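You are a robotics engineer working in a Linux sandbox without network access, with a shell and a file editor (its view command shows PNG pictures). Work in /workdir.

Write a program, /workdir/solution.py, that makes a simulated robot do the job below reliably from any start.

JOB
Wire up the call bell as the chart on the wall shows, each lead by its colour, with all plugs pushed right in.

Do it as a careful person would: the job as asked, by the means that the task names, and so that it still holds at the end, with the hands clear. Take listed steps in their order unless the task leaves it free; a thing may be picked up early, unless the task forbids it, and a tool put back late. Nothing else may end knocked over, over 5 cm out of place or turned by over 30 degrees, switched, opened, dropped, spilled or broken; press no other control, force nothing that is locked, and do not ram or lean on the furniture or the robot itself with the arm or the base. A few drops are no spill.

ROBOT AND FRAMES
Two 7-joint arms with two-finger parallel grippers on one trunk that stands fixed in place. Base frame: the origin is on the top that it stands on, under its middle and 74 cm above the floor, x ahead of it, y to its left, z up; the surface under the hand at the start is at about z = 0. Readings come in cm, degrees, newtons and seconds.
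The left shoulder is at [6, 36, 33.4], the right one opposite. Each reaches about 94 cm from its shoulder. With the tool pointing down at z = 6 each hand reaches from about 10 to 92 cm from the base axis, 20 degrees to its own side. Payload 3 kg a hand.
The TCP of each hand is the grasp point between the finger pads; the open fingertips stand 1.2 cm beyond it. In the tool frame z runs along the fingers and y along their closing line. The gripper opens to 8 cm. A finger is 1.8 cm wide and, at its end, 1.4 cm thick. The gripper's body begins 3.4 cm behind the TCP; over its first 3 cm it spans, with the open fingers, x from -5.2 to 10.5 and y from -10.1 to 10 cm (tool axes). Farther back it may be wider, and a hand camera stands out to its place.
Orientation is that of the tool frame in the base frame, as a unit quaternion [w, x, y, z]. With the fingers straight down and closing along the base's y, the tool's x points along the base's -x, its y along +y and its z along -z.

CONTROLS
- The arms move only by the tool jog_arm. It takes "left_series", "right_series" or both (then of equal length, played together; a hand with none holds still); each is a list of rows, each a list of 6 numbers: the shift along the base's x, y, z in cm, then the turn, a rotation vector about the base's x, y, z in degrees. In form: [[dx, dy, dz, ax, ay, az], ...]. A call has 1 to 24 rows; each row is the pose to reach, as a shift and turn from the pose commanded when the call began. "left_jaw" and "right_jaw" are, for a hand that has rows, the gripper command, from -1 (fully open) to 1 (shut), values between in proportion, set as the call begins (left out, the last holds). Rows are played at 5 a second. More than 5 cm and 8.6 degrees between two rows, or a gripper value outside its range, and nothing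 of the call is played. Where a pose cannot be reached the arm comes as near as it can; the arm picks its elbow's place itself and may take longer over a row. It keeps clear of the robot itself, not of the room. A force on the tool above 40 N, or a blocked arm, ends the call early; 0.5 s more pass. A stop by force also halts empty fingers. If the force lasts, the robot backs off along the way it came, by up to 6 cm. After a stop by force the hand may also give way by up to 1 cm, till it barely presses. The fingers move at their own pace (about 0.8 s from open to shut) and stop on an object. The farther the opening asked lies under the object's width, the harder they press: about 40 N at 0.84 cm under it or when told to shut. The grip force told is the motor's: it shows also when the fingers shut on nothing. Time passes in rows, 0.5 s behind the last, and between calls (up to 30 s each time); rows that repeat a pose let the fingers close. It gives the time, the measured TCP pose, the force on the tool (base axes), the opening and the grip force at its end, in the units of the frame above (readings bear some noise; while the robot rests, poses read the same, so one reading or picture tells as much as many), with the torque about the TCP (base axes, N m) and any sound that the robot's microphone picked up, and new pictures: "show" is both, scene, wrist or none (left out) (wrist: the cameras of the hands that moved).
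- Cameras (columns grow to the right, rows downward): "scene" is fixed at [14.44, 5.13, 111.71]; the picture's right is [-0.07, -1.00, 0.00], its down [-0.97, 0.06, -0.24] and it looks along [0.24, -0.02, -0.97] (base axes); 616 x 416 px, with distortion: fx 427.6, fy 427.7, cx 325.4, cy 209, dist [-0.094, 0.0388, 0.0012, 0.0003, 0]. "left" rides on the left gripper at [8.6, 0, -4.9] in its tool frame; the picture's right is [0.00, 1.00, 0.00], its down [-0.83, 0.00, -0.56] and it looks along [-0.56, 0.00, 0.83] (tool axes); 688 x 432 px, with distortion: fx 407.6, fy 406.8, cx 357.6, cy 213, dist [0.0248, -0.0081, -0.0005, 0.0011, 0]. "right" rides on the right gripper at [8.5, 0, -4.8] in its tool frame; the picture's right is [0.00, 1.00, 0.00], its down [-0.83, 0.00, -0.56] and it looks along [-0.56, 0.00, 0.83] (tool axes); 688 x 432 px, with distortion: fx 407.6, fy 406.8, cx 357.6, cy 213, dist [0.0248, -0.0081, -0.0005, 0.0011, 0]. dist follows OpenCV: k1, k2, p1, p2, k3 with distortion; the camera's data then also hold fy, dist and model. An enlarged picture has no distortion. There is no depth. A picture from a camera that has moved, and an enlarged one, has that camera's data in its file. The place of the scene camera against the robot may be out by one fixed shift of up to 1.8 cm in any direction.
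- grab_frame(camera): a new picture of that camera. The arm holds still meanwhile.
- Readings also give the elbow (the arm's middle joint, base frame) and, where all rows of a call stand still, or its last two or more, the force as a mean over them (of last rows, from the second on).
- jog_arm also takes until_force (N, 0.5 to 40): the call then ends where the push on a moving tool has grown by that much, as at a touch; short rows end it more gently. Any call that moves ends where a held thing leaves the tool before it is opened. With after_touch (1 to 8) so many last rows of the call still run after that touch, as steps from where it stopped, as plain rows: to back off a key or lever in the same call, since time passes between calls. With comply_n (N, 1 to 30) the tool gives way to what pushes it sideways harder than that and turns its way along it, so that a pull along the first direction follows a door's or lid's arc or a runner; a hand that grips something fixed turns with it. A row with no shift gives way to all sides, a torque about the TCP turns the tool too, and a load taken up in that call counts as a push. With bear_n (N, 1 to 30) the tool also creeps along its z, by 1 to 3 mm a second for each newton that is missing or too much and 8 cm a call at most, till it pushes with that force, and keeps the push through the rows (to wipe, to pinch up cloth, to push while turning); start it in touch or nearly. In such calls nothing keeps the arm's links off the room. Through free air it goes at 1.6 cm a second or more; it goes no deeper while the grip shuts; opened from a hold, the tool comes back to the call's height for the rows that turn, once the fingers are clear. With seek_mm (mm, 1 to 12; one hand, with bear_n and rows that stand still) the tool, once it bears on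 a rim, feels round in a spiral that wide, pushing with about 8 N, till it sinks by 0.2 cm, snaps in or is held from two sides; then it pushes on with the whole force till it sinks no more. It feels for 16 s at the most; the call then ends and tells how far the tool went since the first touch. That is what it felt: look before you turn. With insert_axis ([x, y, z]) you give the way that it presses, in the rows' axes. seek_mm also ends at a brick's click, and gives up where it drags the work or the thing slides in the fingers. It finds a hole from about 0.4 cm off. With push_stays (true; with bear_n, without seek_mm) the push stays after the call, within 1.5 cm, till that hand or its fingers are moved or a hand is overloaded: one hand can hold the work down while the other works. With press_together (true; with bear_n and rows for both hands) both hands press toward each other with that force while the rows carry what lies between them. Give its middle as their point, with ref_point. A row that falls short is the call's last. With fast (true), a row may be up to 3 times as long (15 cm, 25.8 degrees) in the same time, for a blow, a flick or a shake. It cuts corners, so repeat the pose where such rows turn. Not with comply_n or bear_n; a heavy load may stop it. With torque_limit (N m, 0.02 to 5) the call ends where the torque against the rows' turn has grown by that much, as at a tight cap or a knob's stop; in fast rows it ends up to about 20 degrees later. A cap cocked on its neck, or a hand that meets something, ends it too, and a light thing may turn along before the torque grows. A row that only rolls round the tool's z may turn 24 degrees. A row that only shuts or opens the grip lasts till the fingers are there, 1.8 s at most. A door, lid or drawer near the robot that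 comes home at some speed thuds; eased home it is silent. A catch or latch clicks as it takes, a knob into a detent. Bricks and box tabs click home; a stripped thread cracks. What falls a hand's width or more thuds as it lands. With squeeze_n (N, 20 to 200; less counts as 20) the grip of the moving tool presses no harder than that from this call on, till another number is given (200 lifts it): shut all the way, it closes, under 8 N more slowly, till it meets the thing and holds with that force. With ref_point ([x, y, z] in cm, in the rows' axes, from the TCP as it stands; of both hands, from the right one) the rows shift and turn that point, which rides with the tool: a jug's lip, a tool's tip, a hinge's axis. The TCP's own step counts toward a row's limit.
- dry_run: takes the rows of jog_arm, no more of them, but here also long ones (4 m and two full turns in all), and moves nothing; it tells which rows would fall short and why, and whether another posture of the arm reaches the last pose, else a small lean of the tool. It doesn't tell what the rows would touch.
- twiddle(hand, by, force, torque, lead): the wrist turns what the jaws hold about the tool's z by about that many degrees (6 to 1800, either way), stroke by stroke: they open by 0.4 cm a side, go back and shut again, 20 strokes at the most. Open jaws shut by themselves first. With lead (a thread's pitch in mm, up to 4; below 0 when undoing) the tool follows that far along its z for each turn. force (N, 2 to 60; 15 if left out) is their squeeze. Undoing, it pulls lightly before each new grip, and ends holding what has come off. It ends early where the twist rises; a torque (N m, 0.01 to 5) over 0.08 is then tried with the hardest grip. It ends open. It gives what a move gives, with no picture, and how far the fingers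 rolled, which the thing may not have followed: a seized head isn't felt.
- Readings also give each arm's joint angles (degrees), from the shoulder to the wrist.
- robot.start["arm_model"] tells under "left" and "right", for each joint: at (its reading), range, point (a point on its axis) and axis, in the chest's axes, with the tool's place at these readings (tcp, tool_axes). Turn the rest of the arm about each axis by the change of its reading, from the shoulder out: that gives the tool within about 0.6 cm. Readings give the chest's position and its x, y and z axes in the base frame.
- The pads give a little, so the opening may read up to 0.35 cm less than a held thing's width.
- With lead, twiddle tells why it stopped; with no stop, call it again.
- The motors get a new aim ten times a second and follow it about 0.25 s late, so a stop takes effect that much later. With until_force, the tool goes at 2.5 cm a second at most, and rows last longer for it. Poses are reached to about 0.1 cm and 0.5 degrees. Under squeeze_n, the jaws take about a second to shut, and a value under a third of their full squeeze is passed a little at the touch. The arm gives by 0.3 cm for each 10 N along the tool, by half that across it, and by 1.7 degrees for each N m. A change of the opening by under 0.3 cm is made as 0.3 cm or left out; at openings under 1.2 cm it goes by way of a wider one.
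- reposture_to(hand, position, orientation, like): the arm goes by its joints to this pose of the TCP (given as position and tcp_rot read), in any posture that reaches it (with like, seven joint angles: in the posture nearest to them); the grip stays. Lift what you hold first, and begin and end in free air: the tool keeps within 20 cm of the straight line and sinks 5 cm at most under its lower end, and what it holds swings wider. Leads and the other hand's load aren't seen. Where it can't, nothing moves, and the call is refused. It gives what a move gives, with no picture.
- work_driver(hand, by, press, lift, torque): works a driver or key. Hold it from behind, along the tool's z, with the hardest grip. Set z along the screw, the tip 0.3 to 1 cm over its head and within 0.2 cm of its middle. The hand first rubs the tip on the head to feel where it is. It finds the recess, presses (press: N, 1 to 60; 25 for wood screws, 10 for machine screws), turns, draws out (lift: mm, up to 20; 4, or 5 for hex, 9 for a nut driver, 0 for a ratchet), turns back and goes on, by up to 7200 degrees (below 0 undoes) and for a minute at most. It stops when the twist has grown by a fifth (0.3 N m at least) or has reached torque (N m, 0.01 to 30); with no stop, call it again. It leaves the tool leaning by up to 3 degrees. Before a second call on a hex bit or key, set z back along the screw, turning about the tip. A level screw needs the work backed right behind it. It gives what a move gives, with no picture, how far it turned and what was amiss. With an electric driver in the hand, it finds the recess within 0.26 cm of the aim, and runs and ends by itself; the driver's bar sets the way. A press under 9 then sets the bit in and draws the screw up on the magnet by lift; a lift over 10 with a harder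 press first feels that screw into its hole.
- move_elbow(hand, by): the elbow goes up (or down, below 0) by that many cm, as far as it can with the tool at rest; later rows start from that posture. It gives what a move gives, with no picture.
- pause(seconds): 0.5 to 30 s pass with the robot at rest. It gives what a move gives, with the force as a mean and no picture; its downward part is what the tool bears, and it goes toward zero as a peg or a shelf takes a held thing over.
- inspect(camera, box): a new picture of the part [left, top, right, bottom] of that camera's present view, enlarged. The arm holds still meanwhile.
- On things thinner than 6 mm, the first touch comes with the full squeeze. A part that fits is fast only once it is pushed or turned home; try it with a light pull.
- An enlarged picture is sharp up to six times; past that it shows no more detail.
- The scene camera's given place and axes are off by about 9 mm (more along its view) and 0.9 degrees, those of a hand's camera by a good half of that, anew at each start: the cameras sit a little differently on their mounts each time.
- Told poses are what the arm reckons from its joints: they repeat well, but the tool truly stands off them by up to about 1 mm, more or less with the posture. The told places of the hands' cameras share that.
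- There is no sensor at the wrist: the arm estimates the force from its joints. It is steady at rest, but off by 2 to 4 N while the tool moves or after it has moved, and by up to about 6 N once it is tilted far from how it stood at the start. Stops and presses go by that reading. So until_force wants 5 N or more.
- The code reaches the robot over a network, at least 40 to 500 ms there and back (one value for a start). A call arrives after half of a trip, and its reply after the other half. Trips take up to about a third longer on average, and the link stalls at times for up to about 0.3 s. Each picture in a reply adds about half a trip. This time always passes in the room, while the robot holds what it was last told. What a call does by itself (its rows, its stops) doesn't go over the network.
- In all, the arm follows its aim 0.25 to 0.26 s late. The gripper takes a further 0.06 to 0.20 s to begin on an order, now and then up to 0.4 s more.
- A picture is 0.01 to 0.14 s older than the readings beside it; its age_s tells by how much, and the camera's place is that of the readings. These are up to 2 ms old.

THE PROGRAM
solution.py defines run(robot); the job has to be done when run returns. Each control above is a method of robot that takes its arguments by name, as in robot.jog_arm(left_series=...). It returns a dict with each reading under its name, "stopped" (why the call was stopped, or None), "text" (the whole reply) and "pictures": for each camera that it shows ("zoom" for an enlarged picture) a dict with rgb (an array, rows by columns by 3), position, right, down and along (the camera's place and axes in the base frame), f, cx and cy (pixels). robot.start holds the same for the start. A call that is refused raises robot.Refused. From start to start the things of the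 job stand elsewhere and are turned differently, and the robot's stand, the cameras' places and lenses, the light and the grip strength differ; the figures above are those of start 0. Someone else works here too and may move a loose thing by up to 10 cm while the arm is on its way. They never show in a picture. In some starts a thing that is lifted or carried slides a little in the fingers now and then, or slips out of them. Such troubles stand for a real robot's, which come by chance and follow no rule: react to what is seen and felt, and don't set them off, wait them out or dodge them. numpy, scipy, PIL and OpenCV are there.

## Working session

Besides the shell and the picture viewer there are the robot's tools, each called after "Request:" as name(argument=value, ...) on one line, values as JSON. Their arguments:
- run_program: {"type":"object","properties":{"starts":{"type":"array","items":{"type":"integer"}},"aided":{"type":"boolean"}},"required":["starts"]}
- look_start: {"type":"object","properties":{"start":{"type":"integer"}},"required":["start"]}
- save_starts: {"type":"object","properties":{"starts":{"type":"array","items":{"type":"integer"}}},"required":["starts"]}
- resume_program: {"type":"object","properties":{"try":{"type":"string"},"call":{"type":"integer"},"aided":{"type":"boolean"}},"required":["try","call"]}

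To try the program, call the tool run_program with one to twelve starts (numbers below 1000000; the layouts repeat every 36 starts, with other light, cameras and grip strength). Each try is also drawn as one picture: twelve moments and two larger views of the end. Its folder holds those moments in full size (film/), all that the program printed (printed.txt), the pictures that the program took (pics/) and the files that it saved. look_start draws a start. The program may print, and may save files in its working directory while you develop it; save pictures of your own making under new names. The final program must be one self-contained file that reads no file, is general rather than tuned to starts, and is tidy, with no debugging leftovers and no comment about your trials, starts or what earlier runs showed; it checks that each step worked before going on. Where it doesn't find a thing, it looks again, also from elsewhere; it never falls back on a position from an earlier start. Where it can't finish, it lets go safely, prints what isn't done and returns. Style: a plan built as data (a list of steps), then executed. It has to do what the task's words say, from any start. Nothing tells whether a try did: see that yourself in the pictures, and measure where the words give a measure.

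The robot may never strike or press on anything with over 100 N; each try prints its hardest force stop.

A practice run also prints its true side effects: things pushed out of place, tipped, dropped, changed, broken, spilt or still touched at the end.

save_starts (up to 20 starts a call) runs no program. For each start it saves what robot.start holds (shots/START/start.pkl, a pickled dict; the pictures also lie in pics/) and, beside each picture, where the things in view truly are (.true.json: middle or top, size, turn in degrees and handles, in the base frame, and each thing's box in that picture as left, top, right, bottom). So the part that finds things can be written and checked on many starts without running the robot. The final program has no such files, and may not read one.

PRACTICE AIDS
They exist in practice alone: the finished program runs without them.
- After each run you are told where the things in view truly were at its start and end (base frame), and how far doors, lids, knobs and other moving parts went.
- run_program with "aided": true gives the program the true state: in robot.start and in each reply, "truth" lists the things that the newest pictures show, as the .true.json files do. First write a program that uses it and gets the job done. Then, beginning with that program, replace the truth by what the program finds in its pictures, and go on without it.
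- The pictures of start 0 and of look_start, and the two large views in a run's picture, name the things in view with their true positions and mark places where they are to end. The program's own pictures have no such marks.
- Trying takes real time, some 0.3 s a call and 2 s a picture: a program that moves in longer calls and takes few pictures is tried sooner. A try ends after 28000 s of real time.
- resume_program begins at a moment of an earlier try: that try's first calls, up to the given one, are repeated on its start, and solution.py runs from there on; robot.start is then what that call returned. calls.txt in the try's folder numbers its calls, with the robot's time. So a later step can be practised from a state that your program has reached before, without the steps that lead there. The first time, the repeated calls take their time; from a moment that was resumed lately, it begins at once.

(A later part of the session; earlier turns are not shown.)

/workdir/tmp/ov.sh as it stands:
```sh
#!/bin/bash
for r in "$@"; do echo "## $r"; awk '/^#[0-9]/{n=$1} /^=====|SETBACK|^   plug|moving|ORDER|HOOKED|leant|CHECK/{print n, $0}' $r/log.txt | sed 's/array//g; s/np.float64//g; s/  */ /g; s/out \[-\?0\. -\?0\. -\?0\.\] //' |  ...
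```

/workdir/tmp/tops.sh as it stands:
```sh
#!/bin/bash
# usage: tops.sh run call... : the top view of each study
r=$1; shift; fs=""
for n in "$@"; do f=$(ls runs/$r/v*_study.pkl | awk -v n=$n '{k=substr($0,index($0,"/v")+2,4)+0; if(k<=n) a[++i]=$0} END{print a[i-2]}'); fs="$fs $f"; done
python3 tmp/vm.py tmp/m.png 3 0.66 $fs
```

```bash
cd /workdir && cat src/60_plugs.py src/65_clutter.py
```

```text
# ---------------------------------------------------------------- plugs

def ramp(value, zero, one):
    return np.clip((value - zero) / (one - zero), 0, 1)


def colour_shares(rgb, wood):
    """For each lead colour, how much each pixel is of it (0 to 1). wood is how the board looks in that light."""
    balanced = rgb * (WOOD / wood) + 1.0
    r, g, b = np.moveaxis(balanced / balanced.sum(-1, keepdims=True), -1, 0)
    shares = {"red": ramp(r - g, 0.24, 0.44),
              "green": ramp(g - np.maximum(r, b), -0.04, 0.18),
              "blue": ramp(b - np.maximum(r, g), -0.06, 0.14),
              "yellow": ramp(g - b, 0.18, 0.29) * ramp(r - g, -0.02, 0.04)}
    light = balanced[..., 0] / WOOD[0]
    dark = np.maximum(ramp(light, 0.58, 0.36), ramp(light, 0.8, 0.5) * ramp(r - b, 0.24, 0.14))
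    gloss = cv2.morphologyEx(dark, cv2.MORPH_CLOSE, cv2.getStructuringElement(cv2.MORPH_ELLIPSE, (9, 9))) * ramp(r - b, 0.2, 0.12)
    shares["black"] = np.maximum(dark, gloss) * ramp(np.max(list(shares.values()), axis=0), 0.5, 0.1)
    return shares


class Plug:
    """A plug by its shoulder (where the pin leaves the body) and the way its pin points."""

    def __init__(self, colour, shoulder, axis):
        self.colour, self.shoulder, self.axis = colour, np.array(shoulder, float), unit(axis)
        self.side = unit(np.cross(UP, self.axis))
        self.top = np.cross(self.axis, self.side)
        self.frame = np.array([self.axis, self.side, self.top]).T
        self.middle = self.at(-BODY_LENGTH / 2)
        self.pin = PIN_LENGTH[colour]

    def at(self, along):
        return self.shoulder + np.multiply.outer(along, self.axis)

    def local(self, points):
        return (points - self.shoulder) @ self.frame

    def varied(self, change):
        """Shifted along, across and up (cm), then swung sideways and upward (degrees) about its middle."""
        axis = unit(self.frame @ np.r_[1.0, np.tan(np.radians(change[3:]))])
        return Plug(self.colour, self.middle + self.frame @ change[:3] + axis * BODY_LENGTH / 2, axis)

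    def headed(self, yaw, shift=0.0):
        """Lying level with that heading, its middle shifted."""
        axis = turn("z", yaw)[:, 0]
        return Plug(self.colour, self.middle + shift + axis * BODY_LENGTH / 2, axis)

    def carries(self, pose, to):
        """Where a pose that rides with this plug is when the plug lies like the plug to."""
        turned = to.frame @ self.frame.T
        return Pose(to.shoulder + turned @ (pose.p - self.shoulder), turned @ pose.R)

    def hoop(self, along, radius):
        angles = np.linspace(0, 2 * np.pi, 20, endpoint=False)
        return self.at(along) + radius * (np.outer(np.cos(angles), self.side) + np.outer(np.sin(angles), self.top))


def outside(points, corners):
    """How far each of points lies outside the convex outline of corners, in the plane."""
    rim = corners[cv2.convexHull(corners.astype(np.float32), returnPoints=False)[:, 0]]
    normals = unit((np.roll(rim, -1, 0) - rim)[:, ::-1] * [1, -1])
    return (points @ normals.T - (rim * normals).sum(1)).max(1)


class BoardMap:
    """A picture laid flat on a level plane before the boxes: where each colour is seen."""

    SCALE = 10

    def __init__(self, view, room, height=BOARD_TOP + BODY_RADIUS):
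        self.view, self.room, self.corner = view, room, room.world([0, 48, height])
        rgb, self.points, self.seen = view.flatten(self.corner, -room.left, -room.inward, (96, 46), self.SCALE)
        self.seen &= view.project(self.points)[..., 1] < view.project(view.told[0] + FINGERTIPS @ view.told[1])[1]
        for level in (BOARD_TOP, BOXES_TOP):
            self.seen &= room.local(self.drop(self.points, room.origin[2] + level))[..., 0] < -0.3
        warm = rgb[self.seen & (rgb[..., 0] > 1.9 * rgb[..., 2])]
        wood = np.median(warm, axis=0) if len(warm) > 500 else WOOD
        light = cv2.medianBlur(np.where(self.seen, rgb[..., 0], wood[0]).astype(np.uint8), 5 * self.SCALE + 1) / wood[0]
        shares = colour_shares(rgb, wood * np.clip(light, 0.5, 1.3)[..., None])
        self.shares = {colour: (share * self.seen).astype(np.float32) for colour, share in shares.items()}

    def drop(self, points, level=None):
        """Where the camera sees points on the plane, or on another level."""
        eye, level = self.view.eye, self.corner[2] if level is None else level
        return eye + (points - eye) * ((level - eye[2]) / (points[..., 2:] - eye[2]))

    def sample(self, layer, points, order=1):
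        offset = (self.corner - self.drop(points)) * self.SCALE
        return map_coordinates(layer, [offset @ self.room.inward, offset @ self.room.left], order=order)

    def labels(self):
        """0 where nothing is seen, 1 for bare ground, and from 2 on the colours in their order."""
        grown = [cv2.dilate(self.shares[colour], np.ones((3, 3))) for colour in COLOURS]
        return (np.argmax([np.full(self.seen.shape, 0.5)] + grown, axis=0) + 1) * self.seen

    def beyond(self, spots, plug, start, end, radius):
        """How far spots on the plane lie outside the outline of the plug's round part from start to end."""
        return outside(spots, self.drop(np.vstack([plug.hoop(start, radius), plug.hoop(end, radius)]))[:, :2])

    def plugs(self):
        """The loose plugs that the picture shows, the plainest first."""
        candidates, found = [], []
        for colour in COLOURS:
            bodies = (cv2.GaussianBlur(self.shares[colour], (0, 0), 0.45 * self.SCALE) > 0.55).astype(np.uint8)
            _, _, stats, middles = cv2.connectedComponentsWithStats(bodies)
            for area, (column, row) in zip(stats[1:, cv2.CC_STAT_AREA] / self.SCALE ** 2, middles[1:].astype(int)):
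                if 0.25 < area < 16:
                    plug, fit = fit_plug(self.guess(colour, self.points[row, column]), [self])
                    if fit > 0.6:
                        candidates.append((fit * self.sample(self.shares[colour], plug.hoop(-1.5, 0.5)).mean(), plug))
        for _, plug in sorted(candidates, key=lambda candidate: -candidate[0]):
            if all(np.linalg.norm(plug.middle - other.middle) > 1 for other in found):
                found.append(self.pointed(plug))
        return found

    def guess(self, colour, middle):
        """The best of all headings for a body near middle."""
        along, across = np.meshgrid(np.linspace(-1.4, 1.4, 8), [-1.2, -0.45, 0, 0.45, 1.2])
        weights = np.where(np.abs(across) < 1, 1.0, -1.0)
        axes = np.array([turn("z", yaw)[:, 0] for yaw in range(0, 180, 6)])
        points = middle + along[..., None, None] * axes + across[..., None, None] * np.cross(UP, axes)
        axis = axes[np.argmax((self.sample(self.shares[colour], points) * weights[..., None]).sum((0, 1)))]
        return self.pointed(Plug(colour, middle + axis * BODY_LENGTH / 2, axis))

    def pointed(self, plug):
        """The plug, turned end for end if its cable is found at the wrong end."""
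        def cable(axis):
            ways = np.array([turn("z", bend) @ axis for bend in range(-30, 31, 5)])
            points = plug.middle - 2.0 * axis - np.linspace(1.0, 2.4, 8)[:, None, None] * ways
            return self.sample(self.shares[plug.colour], points).mean(0).max()

        if cable(plug.axis) + 0.15 * plug.axis @ self.room.inward >= cable(-plug.axis):
            return plug
        return Plug(plug.colour, plug.at(-BODY_LENGTH), -plug.axis)


class Outline:
    """The spots around a plug's body in one map, to hold a guess of its pose against."""

    def __init__(self, board, plug):
        self.board = board
        near = board.seen & (np.abs(board.points[..., :2] - plug.middle[:2]).max(-1) < 5)
        spots, shares = board.points[near][:, :2], {colour: share[near] for colour, share in board.shares.items()}
        foreign = np.max([share for colour, share in shares.items() if colour not in (plug.colour, "black")], axis=0)
        body = board.beyond(spots, plug, 0, -BODY_LENGTH, BODY_RADIUS)
        use = (body < 0.6) & (foreign < 0.3) & (board.beyond(spots, plug, -BODY_LENGTH, -BODY_LENGTH - 2.5, 0.45) > 0)
        if plug.colour == "black":
            use &= (board.beyond(spots, plug, 0, plug.pin + 0.3, 0.45) > 0) | (body < -0.3)
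        self.spots, self.share = spots[use], shares[plug.colour][use]
        self.shown = (body[use] < 0).sum() > 1.5 * board.SCALE ** 2

    def cover(self, plug, swell=0.0):
        return 0.5 - 0.5 * np.tanh((self.board.beyond(self.spots, plug, 0, -BODY_LENGTH, BODY_RADIUS) - swell) / 0.08)

    def overlap(self, plug):
        cover = self.cover(plug)
        return np.minimum(cover, self.share).sum() / (np.maximum(cover, self.share).sum() + 1e-6)


def fit_plug(plug, boards):
    """The pose of a lying plug that fits its outline in the maps best, and how well it fits (0 to 1)."""
    level = boards[0].corner[2]
    for _ in range(2):
        outlines = [outline for outline in (Outline(board, plug) for board in boards) if outline.shown]
        if not outlines:
            return plug, 0.0

        def misses(change):
            guess = plug.varied(change[:5])
            lying = np.array([guess.middle[2] - level, 4 * guess.axis[2]])
            return np.concatenate([outline.cover(guess, swell) - outline.share for outline, swell in zip(outlines, change[5:])]
                                  + [lying * (30 if len(outlines) == 1 else 6), 7 * change[5:]])

        scales = [1, 1, 1, 30, 30] + [1] * len(outlines)
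        plug = plug.varied(least_squares(misses, np.zeros(len(scales)), x_scale=scales, ftol=1e-3, max_nfev=20).x[:5])
    fit = np.mean([outline.overlap(plug) for outline in outlines])
    if -0.35 < plug.middle[2] - level < 0.2 and abs(plug.axis[2]) < 0.03:
        plug = Plug(plug.colour, np.r_[plug.shoulder[:2], level], plug.axis * [1, 1, 0])
    return plug, fit


# ---------------------------------------------------------------- where to take hold

Grip = namedtuple("Grip", "pose opening least crowding awkward lever skew", defaults=(PLUG_OPENING, 1.0, 0.0, 0.0, 0, 0))


def push_pose(plug, roll=0.0, hold=BODY_HOLD):
    """How the hand holds a plug to push it home: leaning back, so that it stays clear of the boxes."""
    frame = plug.frame @ turn("x", roll)
    return Pose(plug.shoulder + frame @ hold, frame @ attitude(0, PUSH_TILT))


def pinch_pose(point, yaw, tilt, lowest):
    """The fingertips around point, their lowest edge at the height lowest."""
    R = attitude(yaw, tilt)
    return Pose(np.r_[point[:2] - 0.8 * R[:2, 2], lowest + 0.9 * abs(R[2, 0]) + 1.2 * abs(R[2, 2])], R)


def backed(pose):
    """The hand drawn back along its fingers till they are clear of what they held."""
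    return pose.shifted(-4.5 * pose.R[:, 2])


def raised(pose, height):
    return pose.shifted((height - pose.p[2]) * UP)


def hand_is_clear(pose, room, solid):
    """Whether the gripper's body keeps off the boxes, the board and the points solid."""
    corners = np.array([corner for low, high in HAND_BOXES for corner in product(*zip(low, high))])
    x, _, z = room.local(corners @ pose.R.T + pose.p).T
    local = (solid - pose.p) @ pose.R
    inside = ((local[:, None] > HAND_BOXES[:, 0] - [0.3, 0.3, 9]) & (local[:, None] < HAND_BOXES[:, 1] + 0.3)).all(-1)
    return not inside.any() and (z > BOARD_TOP + 0.7).all() and ((x < -0.3) | (z > BOXES_TOP + 0.3)).all()


def crowding(points, pose, opening=PLUG_OPENING, margin=0.1):
    """How much of points lies where the open fingers pass, or between them, as they come down to pose."""
    x, y, z = ((points - pose.p) @ pose.R).T
    reach = opening / 2 + 1.4 + 0.25 * np.minimum(1.2 - z, 4.6)
    depth = np.min([0.9 - np.abs(x), reach - np.abs(y), 1.2 - z], axis=0) + margin
    return np.clip(depth, 0, 0.5).sum()


def natural_heading(plug, anchor):
    """About how the stiff cable turns a loose plug while the lead's other end is in the socket at anchor."""
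    back, aside = anchor[0] - plug.middle[0], plug.middle[1] - anchor[1]
    return np.sign(aside) * min(4.4 * back - 14, 75)


def tethered(plug, anchor):
    """About how a loose plug comes to lie once the lead's other end is in the socket at anchor."""
    offset = (plug.middle - anchor) * [1, 1, 0]
    dragged = plug.headed(0, offset * (min(1.0, TETHER / np.linalg.norm(offset)) - 1))
    return dragged.headed(natural_heading(dragged, anchor))


def sprawl(plugs):
    """About where a lead lies on the board: straight behind each of its loose plugs, and across where the two halves meet."""
    halves = [plug.at(np.arange(-CABLE_LENGTH / 2, plug.pin, 0.25)) for plug in plugs]
    bends = [np.linspace(one[0], other[0], 30) for one, other in combinations(halves, 2)]
    return np.vstack([np.zeros((0, 3))] + halves + bends)


def arch(first, second, room):
    """About where the cable hangs between two sockets."""
    share = np.linspace(0, 1, 160)[:, None]
    depth = 0.41 * np.sqrt(max(CABLE_LENGTH ** 2 - np.sum((second - first) ** 2), 0))
    return first + share * (second - first) - (4 + 4 * depth * share * (1 - share)) * room.inward - 2.5 * UP


class Scene:
    """The points of all that lies and hangs around middle, with their colours, carved out of several maps."""

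    def __init__(self, boards, middle, plugs, solid):
        self.boards, self.plugs, self.solid, self.room = boards, plugs, solid, boards[0].room
        span = np.arange(-15, 15, 0.25)
        points = np.stack(np.meshgrid(span, span, np.arange(0.3, 6.6, 0.25)), -1).reshape(-1, 3)
        points += np.r_[middle[:2], self.room.origin[2]]
        points = points[points[:, 2] > self.room.ground(points)]
        labels = np.array([board.sample(board.labels(), points, order=0) for board in boards])
        filled = (labels != 1).all(0)
        votes = np.array([(labels[:, filled] == number + 2).sum(0) for number in range(len(COLOURS))])
        sure = votes.max(0) >= 2
        self.points, self.colours = points[filled][sure], np.array(COLOURS)[votes.argmax(0)[sure]]

    def shadowed(self, line, radius):
        """In how many of the maps each point falls on the image of a round thing along the points line."""
        return sum(cdist(board.drop(self.points), board.drop(line)).min(1) < 1.2 * radius + 0.25 for board in self.boards)


class Spot:
    """A loose plug that is to go into socket: its cable, the clutter around it, and how it can be held and moved.

    anchor is the socket that the lead's other end is in, or goes into first; None if this end goes first.
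    partner is the plug at the other end while that is loose, too.
    """

    def __init__(self, scene, plug, socket, anchor, partner):
        self.scene, self.room, self.plug, self.socket = scene, scene.room, plug, socket
        self.anchor, self.partner, self.tied = anchor, partner, partner is None
        points, mine = scene.points, scene.colours == plug.colour
        self.cable = self.trace(points[mine])
        along, across, up = plug.local(points).T
        own = (np.abs(across) < 1.25) & (up < 1.8) & (along > -BODY_LENGTH - 2) & (along < plug.pin + 0.6)
        links = np.vstack([plug.at(-BODY_LENGTH), self.cable])
        line = np.linspace(links[:-1], links[1:], 4).reshape(-1, 3)
        own |= scene.shadowed(plug.at(np.linspace(-BODY_LENGTH, 0, 10)), BODY_RADIUS) + scene.shadowed(line, 0.2) >= 2
        own &= mine | (scene.colours == "black")
        own |= mine & (cdist(points * [1, 1, 0.55], line * [1, 1, 0.55]).min(1) < 0.9)
        pins = [other.hoop(along, 0.35) for other in scene.plugs for along in np.arange(0, other.pin, 0.3)
                if np.linalg.norm(other.middle - plug.middle) > 1]
        known = [scene.solid] + pins
        self.clutter = np.vstack([points[~own]] + known)
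        self.foreign = np.vstack([points[~own & ~mine]] + known)

    def trace(self, points):
        """The first stretch of the plug's cable, a point for each cm."""
        links, way, gaps = [self.plug.at(-BODY_LENGTH - 1)], -self.plug.axis, 0
        while len(links) < 15 and gaps < 3:
            ahead = links[-1] + way
            near = points[np.linalg.norm((points - ahead) * [1, 1, 0.6], axis=1) < 0.65]
            gaps = 0 if len(near) > 4 else gaps + 1
            way = unit(0.25 * way + unit(near.mean(0) - links[-1])) if gaps == 0 else way
            links.append(links[-1] + way)
        return np.array(links[:len(links) - gaps])

    def when_taken(self, plug):
        """How the plug, lying like that now, will lie when its turn comes."""
        return plug if self.anchor is None or self.tied else tethered(plug, self.anchor.place)

    def trouble(self, plug, margin):
        """How crowded the plug, lying like that now, will be when its turn comes."""
        later = self.when_taken(plug)
        if later is plug:
            return crowding(self.clutter, push_pose(plug), margin=margin)
        return max(crowding(self.foreign, push_pose(lying), margin=margin + 0.3) for lying in (plug, later))

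    def hindrance(self, pose, opening=PLUG_OPENING, margin=0.1):
        """How crowded a grip is; beside the board, its edge may be in the way as well."""
        tips = pose.p + np.array(list(product((-0.9, 0.9), (-opening / 2 - 1.4, opening / 2 + 1.4), [1.2]))) @ pose.R.T
        astride = self.room.ground(tips, 0.4).max() > max(self.room.ground(tips.mean(0)), tips[:, 2].min() + 0.1)
        return crowding(self.clutter, pose, opening, margin) + 4 * TIGHT * astride

    def push_grip(self):
        poses = [push_pose(self.plug).shifted(aside * self.plug.side) for aside in (0, -0.2, 0.2)]
        grips = [Grip(pose, crowding=self.hindrance(pose), awkward=0.2 * (i > 0)) for i, pose in enumerate(poses)]
        return min(grips, key=lambda grip: grip.crowding + grip.awkward)

    def moving_grips(self):
        """Grips on the body, the pin and the cable; lever is how much limp cable lies between them and the plug."""
        def grips(point, way, lowest, opening, least, awkward, lever=0, skew=0):
            for tilt, flip in product((0, 12, 24, -12), (0, 180)):
                yaw = heading(way) + flip + skew
                pose = pinch_pose(point, yaw, tilt, lowest)
                if hand_is_clear(pose, self.room, self.scene.solid):
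                    yield Grip(pose, opening, least, self.hindrance(pose, opening, 0.1 if least > 0.5 else 0.2),
                               awkward + abs(tilt) / 20 + 1 - np.cos(np.radians(yaw)), lever, skew)

        plug, cable = self.plug, self.cable
        for along, lift in product((-1.5, -0.8, -2.2), (0.15, 0.42)):
            yield from grips(plug.at(along), plug.axis, plug.at(along)[2] - BODY_RADIUS + lift, PLUG_OPENING, 1.0,
                             abs(along + 1.5) + lift)
        for along in np.arange(1.5, plug.pin, 0.7):
            yield from grips(plug.at(along), plug.axis, plug.at(along)[2] - 0.55, CABLE_OPENING, THIN, 1.0 + 0.6 * along)
        for i, (skew, opening) in product(range(1, len(cable) - 1), CABLE_GRIPS):
            ground = self.room.ground(cable[i])
            aloft = max(0.0, cable[i, 2] - ground - 1.1)
            yield from grips(cable[i], cable[i - 1] - cable[i + 1], ground + 0.05 + aloft, opening, THIN,
                             2 + 0.3 * abs(i - 2) + abs(skew) / 14 + min(2.0, 3 * aloft), i, skew)

    def way_out(self):
        """The shift that draws the pin from under whatever lies across it."""
        along, across, up = self.plug.local(self.clutter).T
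        over = along[(np.abs(across) < 0.5) & (up > 0.3) & (along > -1.5) & (along < self.plug.pin + 0.3)]
        back = self.plug.pin + 1.0 - np.percentile(over, 10) if len(over) > 5 else 0.0
        return -back * unit(self.plug.axis * [1, 1, 0])

    def relaxed(self, place):
        """How the plug comes to lie at place once it is let go, if the other end of its cable is fast."""
        flank = np.sign(self.plug.middle[1] - self.anchor.place[1])
        bent = heading(self.plug.axis) - natural_heading(self.plug, self.anchor.place)
        return place.headed(natural_heading(place, self.anchor.place) + bent * (not -65 < flank * bent < 0))

    def strain(self, place):
        """A cost for what the cable makes of place: the plug is to stay on its side of the other end, and near enough."""
        other = self.anchor.place if self.tied else self.partner.middle
        flank, offset = np.sign(self.plug.middle[1] - other[1]), place.middle - other
        cost = 2 * max(0.0, np.linalg.norm(offset) - TETHER - 3) + 3 * max(0.0, 4.5 - flank * offset[1])
        if self.anchor is not None:
            cost += 0.5 * max(0.0, 7 - flank * (place.middle[1] - self.anchor.place[1]))
        return cost

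    def open_places(self):
        """Other places for the plug, each with a cost, the best first."""
        places, now = [], heading(self.plug.axis)
        drop = self.room.origin[2] + BOARD_TOP + BODY_RADIUS - self.plug.middle[2]
        for ahead, aside in product(np.arange(-13.5, 19, 1.5), np.arange(-10.5, 11, 1.5)):
            place = self.plug.headed(0.4 * now + 2 * aside, self.room.R @ [ahead, aside, drop])
            place = self.relaxed(place) if self.tied else place
            x = self.room.local(place.middle)[0]
            if -23 < x < -6.5 and self.room.inset(place.middle) > 3 and np.hypot(ahead, aside) > 2.5:
                along, across, _ = place.local(self.clutter).T
                under = ((np.abs(across) < 1.2) & (along > -5) & (along < place.pin + 0.5)).sum()
                cost = 0.4 * np.hypot(ahead, aside) + self.strain(place) + 0.3 * max(0.0, -16 - x)
                places.append((cost + self.trouble(place, 0.4) + 0.05 * self.trouble(place, 1.3) + 0.02 * under, place))
        return sorted(places, key=lambda entry: entry[0])

    def efforts(self, grips, place):
        """Each grip with a cost for moving the plug to place by it, the best first."""
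        ahead, aside, _ = self.plug.local(place.middle) - self.plug.local(self.plug.middle)
        limp = 0.13 * abs(aside) + 0.4 * max(0.0, ahead)
        return sorted(((2 * grip.crowding + grip.awkward + grip.lever * limp, grip) for grip in grips), key=lambda entry: entry[0])

    def move_route(self, grip, place):
        """The poses that take the plug to place: in a hop, or along the board if it is held by its cable or lies under one."""
        now = heading(self.plug.axis)
        swung = place.headed(now + ramp(grip.lever, 8, 3) * (heading(place.axis) - now))
        end = self.plug.headed(now).carries(Pose(grip.pose.p, turn("z", -grip.skew) @ grip.pose.R), swung)
        if grip.lever:
            end = raised(end, grip.pose.p[2] + self.room.ground(end.p, 2.5) - self.room.ground(grip.pose.p))
        height = max(grip.pose.p[2], end.p[2]) + (0.4 if grip.lever or self.way_out().any() else 2.0)
        return [raised(grip.pose, height), raised(end, height), end.shifted(0.1 * UP)]

    def snagging(self, route):
        """A cost for the cables that the shut fingers would take along on route."""
        poses = [route[0].shifted(shift) for shift in np.linspace(0, route[1].p - route[0].p, 8)]
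        return min(8.0, 0.2 * max(crowding(self.foreign, pose, 1.0) for pose in poses))
```

```bash
cd /workdir && cat tmp/vm.py; tmp/tops.sh 020_start74 139 165 186 213 231 249 267 325 357; ls runs/020_start74/v05[0-1]*
```

```text
import cv2,pickle,numpy as np,sys
def load(f):
    d=pickle.load(open(f,'rb')); return cv2.imdecode(d['png'],1)[::-1,::-1,::-1].copy()
out=sys.argv[1]; cols=int(sys.argv[2]); sc=float(sys.argv[3]); ims=[]
for f in sys.argv[4:]:
    im=cv2.resize(load(f),(int(688*sc),int(432*sc)),interpolation=cv2.INTER_AREA)
    cv2.putText(im,f.split('/')[-2].split('_')[-1][5:]+' '+f.split('/')[-1][:-4],(5,int(432*sc)-6),0,0.45,(255,0,255),1)
    ims.append(im)
while len(ims)%cols: ims.append(np.zeros_like(ims[0]))
cv2.imwrite(out,np.vstack([np.hstack(ims[i:i+cols]) for i in range(0,len(ims),cols)]))
runs/020_start74/v0502_r_scan_board.pkl
runs/020_start74/v0507_l_scan_board.pkl
runs/020_start74/v0512_r_scan_board.pkl
runs/020_start74/v0517_l_scan_board.pkl
```

View /workdir/tmp/m.png

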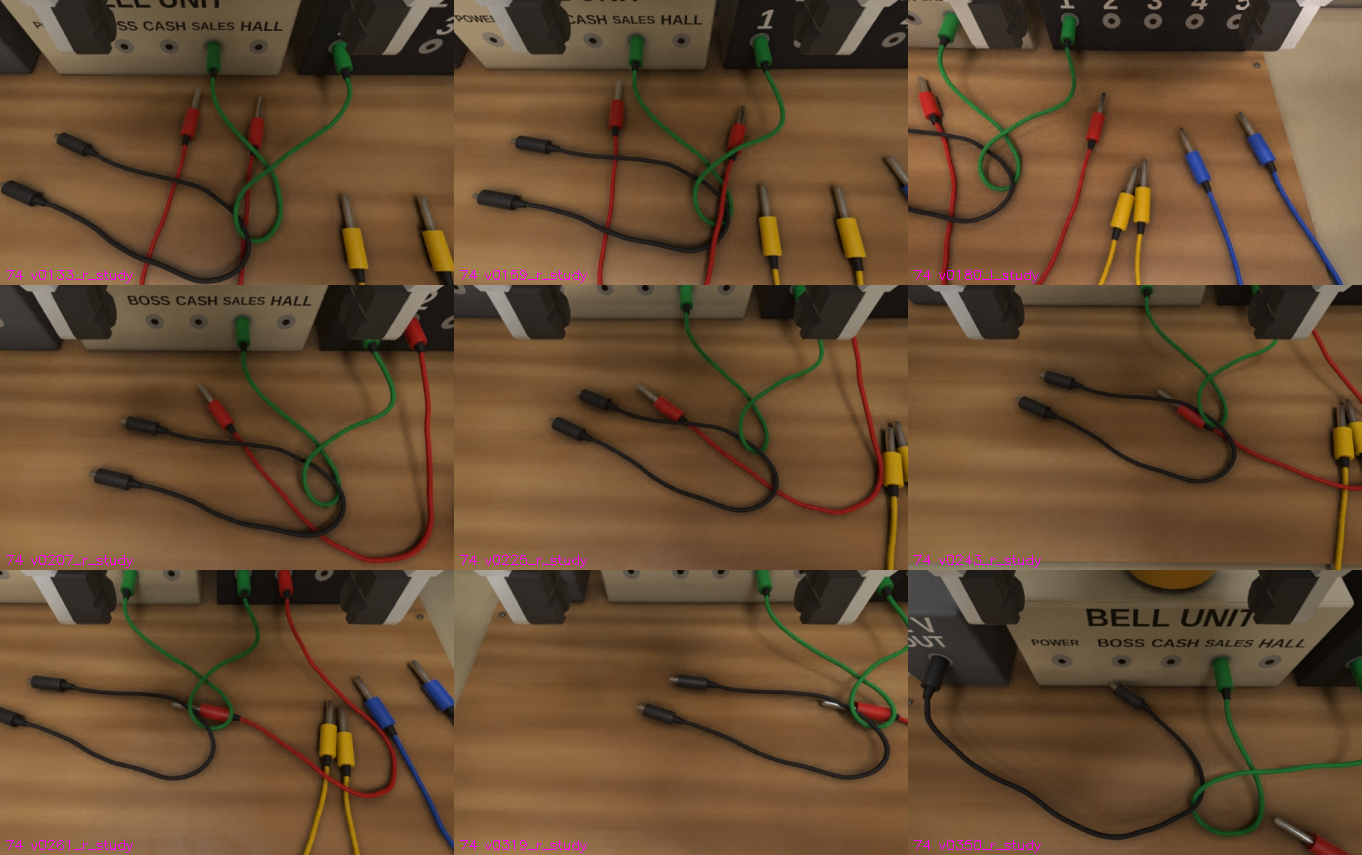

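```bash
cd /workdir && tmp/ov.sh runs/020_start75 runs/020_start15 | grep -v CHECK | cut -c1-200
```

```text
## runs/020_start75
 ===== find the sockets
#36 ===== read the chart
#47 ORDER ('black', 'green', 'blue', 'yellow', 'red')
#47 ===== wire the black lead
#58 plug black [39.4 30.1 1.3] -2 to 31 push 0.0 ('right', -0.0) cable 14 [(([39.1, 23.3, 1.3]), -43, (0.0))]
#85 plug black [40.2 21.3 1.3] -27 to 20 push 0.0 ('right', -0.0) cable 15 []
#109 ORDER ('green', 'blue', 'yellow', 'red')
#109 ===== wire the green lead
#120 plug green [41.6 6.5 1.3] -2 to 5 push 0.0 ('right', -0.0) cable 13 [(([41.9, 13.3, 1.3]), 31, (0.0))]
#145 plug green [43. 14.9 1.3] 19 to -7 push 0.0 ('right', 0.0) cable 15 []
#169 ORDER ('blue', 'yellow', 'red')
#169 ===== wire the blue lead
#178 plug blue [ 38.6 -20. 1.3] 4 to -21 push 2.9 ('left', 0.0) cable 13 [(([ 40.1, -26.9, 1.3]), -38, (0.0))]
#203 plug blue [ 43. -29.3 1.3] -6 to 9 push 0.0 ('left', -0.0) cable 15 []
#229 ORDER ('red', 'yellow')
#229 ===== wire the red lead
#238 plug red [34.4 -3.9 1.3] 0 to -12 push 30.7 ('left', 0.0) out [-4.5 0. 0. ] cable 14 [(([34.3, 2.9, 1.3]), 64, (58.1))]
#238 moving lever 6 skew 0 crowd 0.0 awk 3.2 snag 0.0 [34.4 -3.9 1.3] -> [ 31.3 -11.8 1.3] -15 trouble 0.0 cost 14.3
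#259 plug red [31.5 -9. 1.3] 6 to -12 push 13.0 ('left', 0.0) cable 12 [(([34. , 3. , 1.3]), 65, (108.4))]
#259 moving lever 1 skew 0 crowd 0.0 awk 2.3 snag 0.0 [31.5 -9. 1.3] -> [ 31.5 -12.2 1.3] -3 trouble 0.0 cost 5.3
#277 plug red [ 31.5 -12.5 1.3] -8 to -12 push 0.2 ('left', 0.0) cable 14 []
#305 plug red [31.9 6.3 1.3] 46 to 14 push 0.0 ('left', -0.0) cable 15 []
#335 ORDER ('yellow',)
#335 ===== wire the yellow lead
#344 plug yellow [42.9 -7.5 1.3] 4 to 0 push 159.7 ('right', -0.0) out [-3.5 -0.2 -0. ] cable 15 [(([ 42.3, -14.4, 1.1]), -25, (119.8))]
#344 moving lever 6 skew 0 crowd 0.0 awk 3.2 snag 0.0 [42.9 -7.5 1.3] -> [33.9 -7.6 1.3] 1 trouble 0.0 cost 8.0
#362 plug yellow [ 31. -14.8 1.3] -57 to -25 push 0.0 ('left', 0.0) cable 15 [(([ 41.3, -14.7, 1.5]), 29, (154.8))]
#362 moving NONE 0
#362 moving NONE 0
#389 plug yellow [ 43.1 -14.3 1.3] -64 to 0 push 85.5 None out [-2.3 4.7 0. ] cable 7 []
#389 moving NONE 0
#389 moving NONE 0
#389 SETBACK Blocked('a yellow plug lies where it cannot be taken') 
#389 ===== check all plugs
#414 ORDER ('yellow',)
#414 ===== wire the yellow lead
#423 plug yellow [ 43.1 -14.3 1.3] -64 to 0 push 81.8 None out [-2.4 4.8 0. ] cable 7 []
#423 moving NONE 0
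#423 moving NONE 0
#423 SETBACK Blocked('a yellow plug lies where it cannot be taken') 
#423 ===== check all plugs
#448 ORDER ('yellow',)
#448 ===== wire the yellow lead
#457 plug yellow [ 43.1 -14.3 1.3] -64 to 0 push 80.6 None out [-2.4 4.8 0. ] cable 6 []
#457 moving NONE 0
#457 moving NONE 0
#457 SETBACK Blocked('a yellow plug lies where it cannot be taken') 
#457 ===== check all plugs
#482 ORDER ('yellow',)
#482 ===== wire the yellow lead
#491 plug yellow [ 43.1 -14.3 1.3] -64 to 0 push 80.7 None out [-2.4 4.8 0. ] cable 8 []
#491 moving NONE 0
#491 moving NONE 0
#491 SETBACK Blocked('a yellow plug lies where it cannot be taken') 
#491 ===== check all plugs
#506 ===== let go
#506 ===== take the hands clear
## runs/020_start15
 ===== find the sockets
#36 ===== read the chart
#47 ORDER ('black', 'yellow', 'red', 'green', 'blue')
#47 ===== wire the black lead
#58 plug black [43.8 24.1 1.3] -25 to 30 push 0.0 ('right', -0.0) cable 15 [(([40.8, 17.9, 1.3]), -35, (0.0))]
#83 plug black [40.8 17.7 1.3] -31 to 19 push 0.0 ('right', -0.0) cable 15 []
#107 ORDER ('yellow', 'red', 'green', 'blue')
#107 ===== wire the yellow lead
#116 plug yellow [42.6 -9.3 1.3] -19 to 0 push 8.3 ('right', -0.0) cable 15 [(([ 40.4, -15.7, 1.3]), -37, (1.3))]
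#116 moving lever 0 skew 0 crowd 0.0 awk 0.2 snag 0.0 [42.6 -9.3 1.3] -> [44.2 -5.8 1.3] -2 trouble 0.0 cost 1.9
#135 plug yellow [44.1 -5.8 1.3] -2 to 0 push 0.0 ('right', -0.0) cable 15 [(([ 40.4, -15.7, 1.3]), -37, (0.0))]
#166 plug yellow [ 40.5 -16.2 1.3] -40 to -26 push 0.0 ('left', 0.0) cable 15 []
#192 ORDER ('red', 'green', 'blue')
#192 ===== wire the red lead
#201 plug red [35.4 -4. 1.3] -15 to -12 push 0.0 ('left', 0.0) out [-1.1 0.3 -0. ] cable 13 [(([37.2, 2.6, 1.3]), 51, (0.0))]
#229 plug red [40.9 5.5 1.4] 23 to 14 push 48.2 ('right', -0.0) cable 15 []
#229 moving lever 5 skew 0 crowd 1.1 awk 4.3 snag 0.5 [40.9 5.5 1.4] -> [40.7 2.8 1.3] 35 trouble 0.0 cost 11.4
#252 plug red [40. 3.8 1.4] 42 to 14 push 13.3 ('right', -0.0) cable 15 []
#252 moving lever 4 skew 0 crowd 2.0 awk 2.8 snag 3.2 [40. 3.8 1.4] -> [33.4 4.2 1.3] 68 trouble 0.0 cost 16.5
#270 plug red [35.7 2.9 1.5] 46 to 14 push 21.9 ('left', -0.0) cable 15 []
#270 moving lever 4 skew 0 crowd 2.2 awk 3.0 snag 0.1 [35.7 2.9 1.5] -> [38.8 1.4 1.3] 43 trouble 0.0 cost 14.4
#288 plug red [38.5 1.7 1.3] 47 to 14 push 53.0 ('right', -0.0) cable 15 []
#288 moving lever 3 skew 0 crowd 0.1 awk 3.8 snag 4.6 [38.5 1.7 1.3] -> [44.9 -6.4 1.3] 21 trouble 0.0 cost 17.4
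#311 plug red [44.9 -6.3 1.3] 15 to 14 push 16.7 ('right', -0.0) cable 15 []
#311 moving lever 13 skew 28 crowd 0.0 awk 8.9 snag 3.0 [44.9 -6.3 1.3] -> [37. -1. 1.3] 50 trouble 0.0 cost 26.0
#336 plug red [41. -5.6 1.3] 0 to 14 push 87.8 ('right', -0.0) out [-5.4 0. 0. ] cable 15 []
#336 moving lever 2 skew 0 crowd 0.5 awk 3.2 snag 0.0 [41. -5.6 1.3] -> [39.1 1.4 1.3] 41 trouble 0.0 cost 8.2
#347 SETBACK Blocked('a red plug lies where it cannot be taken') 
#357 ORDER ('green', 'blue')
#357 ===== wire the green lead
#363 SETBACK Setback('reposture_to was refused: it found no way there; nothing moved') 
#363 ===== wire the green lead
#372 plug green [39.2 3.9 1.3] 58 to -8 push 189.4 ('right', 0.0) cable 15 [(([35.8, 9.2, 1.3]), 56, (0.0))]
#372 moving lever 13 skew 0 crowd 2.6 awk 8.5 snag 1.2 [39.2 3.9 1.3] -> [36.8 3.2 1.3] 23 trouble 0.0 cost 23.3
#390 plug green [38.4 1.8 1.3] 44 to -8 push 158.5 ('left', 0.0) cable 15 [(([35.7, 9.1, 1.3]), 56, (0.0))]
#390 moving lever 0 skew 0 crowd 0.0 awk 3.2 snag 0.0 [38.4 1.8 1.3] -> [34.2 1.2 1.3] 18 trouble 0.6 cost 8.2
#409 plug green [35.4 2.1 1.4] 38 to -8 push 54.7 ('left', 0.0) cable 12 [(([32.9, 6.3, 1.3]), 68, (128.7))]
#409 moving lever 0 skew 0 crowd 0.0 awk 2.1 snag 0.0 [35.4 2.1 1.4] -> [38.7 -0. 1.3] 12 trouble 0.0 cost 3.7
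#428 plug green [38.7 0.6 1.4] 21 to -8 push 0.1 ('left', 0.0) cable 15 [(([33. , 6.3, 1.3]), 68, (129.8))]
#457 plug green [32.9 7.4 1.3] 55 to 5 push 0.0 ('left', -0.0) cable 15 []
#485 ORDER ('blue',)
#485 ===== wire the blue lead
#494 plug blue [ 39.2 -19.8 1.3] 5 to -21 push 71.8 ('left', 0.0) out [-5.3 -0.5 0. ] cable 13 [(([ 39.8, -26.5, 1.3]), -40, (35.8))]
#494 moving lever 2 skew 0 crowd 0.0 awk 2.0 snag 0.0 [ 39.2 -19.8 1.3] -> [ 34.7 -21.5 1.3] -1 trouble 0.0 cost 5.2
#512 plug blue [ 34.8 -21.2 1.3] 0 to -21 push 0.0 ('left', 0.0) cable 11 [(([ 39.8, -26.5, 1.3]), -40, (57.7))]
#512 moving lever 0 skew 0 crowd 0.0 awk 1.4 snag 0.0 [ 39.8 -26.5 1.3] -> [ 35.3 -26.6 1.3] 2 trouble 0.0 cost 4.7
#531 plug blue [ 34.9 -21.2 1.3] 5 to -21 push 0.0 ('left', 0.0) cable 14 [(([ 35.3, -26.5, 1.3]), -59, (0.4))]
#558 plug blue [ 38.5 -33.6 0.7] -52 to 9 push 32.0 ('left', -0.0) cable 15 []
#558 moving lever 0 skew 0 crowd 0.0 awk 0.8 snag 0.0 [ 38.5 -33.6 0.7] -> [ 38.5 -29.1 1.3] -52 trouble 0.0 cost 2.7
#577 plug blue [ 38.5 -29.1 1.3] -51 to 9 push 17.2 ('left', -0.0) cable 15 []
#577 moving lever 0 skew 0 crowd 0.0 awk 0.5 snag 0.0 [ 38.5 -29.1 1.3] -> [ 33.6 -29.3 1.3] -71 trouble 0.0 cost 2.9
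#596 plug blue [ 33.6 -29.4 1.3] -69 to 9 push 0.0 ('left', -0.0) cable 14 []
#612 ===== check all plugs
#637 ORDER ('red',)
#637 ===== wire the red lead
#649 plug red [47.9 -4.9 1.3] 13 to 14 push 19.8 None cable 14 []
#649 moving lever 10 skew 28 crowd 1.9 awk 7.0 snag 3.8 [47.9 -4.9 1.3] -> [33.4 3.7 1.3] 73 trouble 0.1 cost 45.8
#668 plug red [47.6 -5.7 1.2] 10 to 14 push 15.9 None cable 14 []
#668 moving lever 9 skew 0 crowd 2.0 awk 4.9 snag 3.7 [47.6 -5.7 1.2] -> [39.7 1.1 1.3] 43 trouble 17.7 cost 59.5
#687 plug red [47.4 -7.9 1.3] -6 to 14 push 12.0 ('right', -0.0) out [-4.8 0.5 0. ] cable 14 []
#687 moving lever 9 skew 0 crowd 0.1 awk 4.9 snag 0.3 [47.4 -7.9 1.3] -> [ 33.1 -16.6 1.3] -66 trouble 0.0 cost 56.9
#712 plug red [47.3 -8.6 1.3] -7 to 14 push 15.9 ('right', -0.0) out [-5. 0.6 0. ] cable 14 []
#712 moving NONE 0
#712 moving lever 8 skew 28 crowd 5.4 awk 5.8 snag 4.1 [47.3 -8.6 1.3] -> [36.3 0.3 1.3] 53 trouble 1.2 cost 41.7
#731 plug red [47. -9.1 1.3] -15 to 14 push 20.6 None cable 14 []
#731 moving NONE 0
#731 moving lever 8 skew 28 crowd 5.0 awk 5.8 snag 2.1 [47. -9.1 1.3] -> [37.5 -0.1 1.3] 48 trouble 0.7 cost 39.3
#750 plug red [46.8 -9.1 1.3] -19 to 14 push 20.1 None cable 14 []
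#750 moving NONE 0
#750 moving lever 7 skew 28 crowd 6.5 awk 7.0 snag 3.0 [46.8 -9.1 1.3] -> [37.4 -0. 1.3] 48 trouble 1.0 cost 42.7
#760 SETBACK Blocked('a red plug lies where it cannot be taken') 
#760 ===== check all plugs
#782 ORDER ('red',)
#782 ===== wire the red lead
#794 plug red [46.6 -9.1 1.3] -21 to 14 push 22.6 None cable 14 []
#794 moving NONE 0
#794 moving lever 7 skew 28 crowd 8.5 awk 7.9 snag 1.4 [46.6 -9.1 1.3] -> [37.2 0. 1.3] 49 trouble 2.0 cost 46.7
#813 plug red [46.2 -9.4 1.4] -24 to 14 push 26.4 None cable 14 []
#813 moving NONE 0
#813 moving lever 6 skew 28 crowd 8.2 awk 8.4 snag 0.7 [46.2 -9.4 1.4] -> [36.8 -4.7 1.3] 51 trouble 0.1 cost 42.0
#844 plug red [47. -6.7 1.3] -4 to 14 push 15.1 ('right', -0.0) out [-3.7 0.3 0. ] cable 13 []
#844 moving NONE 0
#844 moving lever 0 skew 0 crowd 13.9 awk 2.3 snag 8.0 [47. -6.7 1.3] -> [37.5 0.5 1.3] 48 trouble 1.0 cost 54.4
#865 plug red [44.8 -5.6 1.3] 4 to 14 push 42.3 ('right', -0.0) out [-4.8 -0.4 0. ] cable 3 []
#865 moving NONE 0
#865 moving NONE 0
#865 SETBACK Blocked('a red plug lies where it cannot be taken') 
#865 ===== check all plugs
#887 ORDER ('red',)
#887 ===== wire the red lead
#899 plug red [44.8 -5.6 1.4] 4 to 14 push 36.7 ('right', -0.0) out [-4.7 -0.3 0. ] cable 3 []
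#899 moving NONE 0
#899 moving lever 0 skew 0 crowd 41.3 awk 2.1 snag 8.0 [44.8 -5.6 1.4] -> [ 31.8 -16.1 1.3] -71 trouble 0.0 cost 126.4
#908 SETBACK Setback('the fingers did not get their hold') 
#911 ===== wire the red lead
#911 SETBACK Blocked('it is taking too long') 
#911 ===== check all plugs
#926 ===== let go
#926 ===== take the hands clear
```

```bash
cd /workdir && tmp/tops.sh 020_start75 120 178 238 259 305 344 362 389 423; cp tmp/m.png tmp/m1.png; tmp/tops.sh 020_start15 116 166 201 229 252 270 288 311 336 372 649 794; cp tmp/m.png tmp/m2.png
```

```text
(no output)
```

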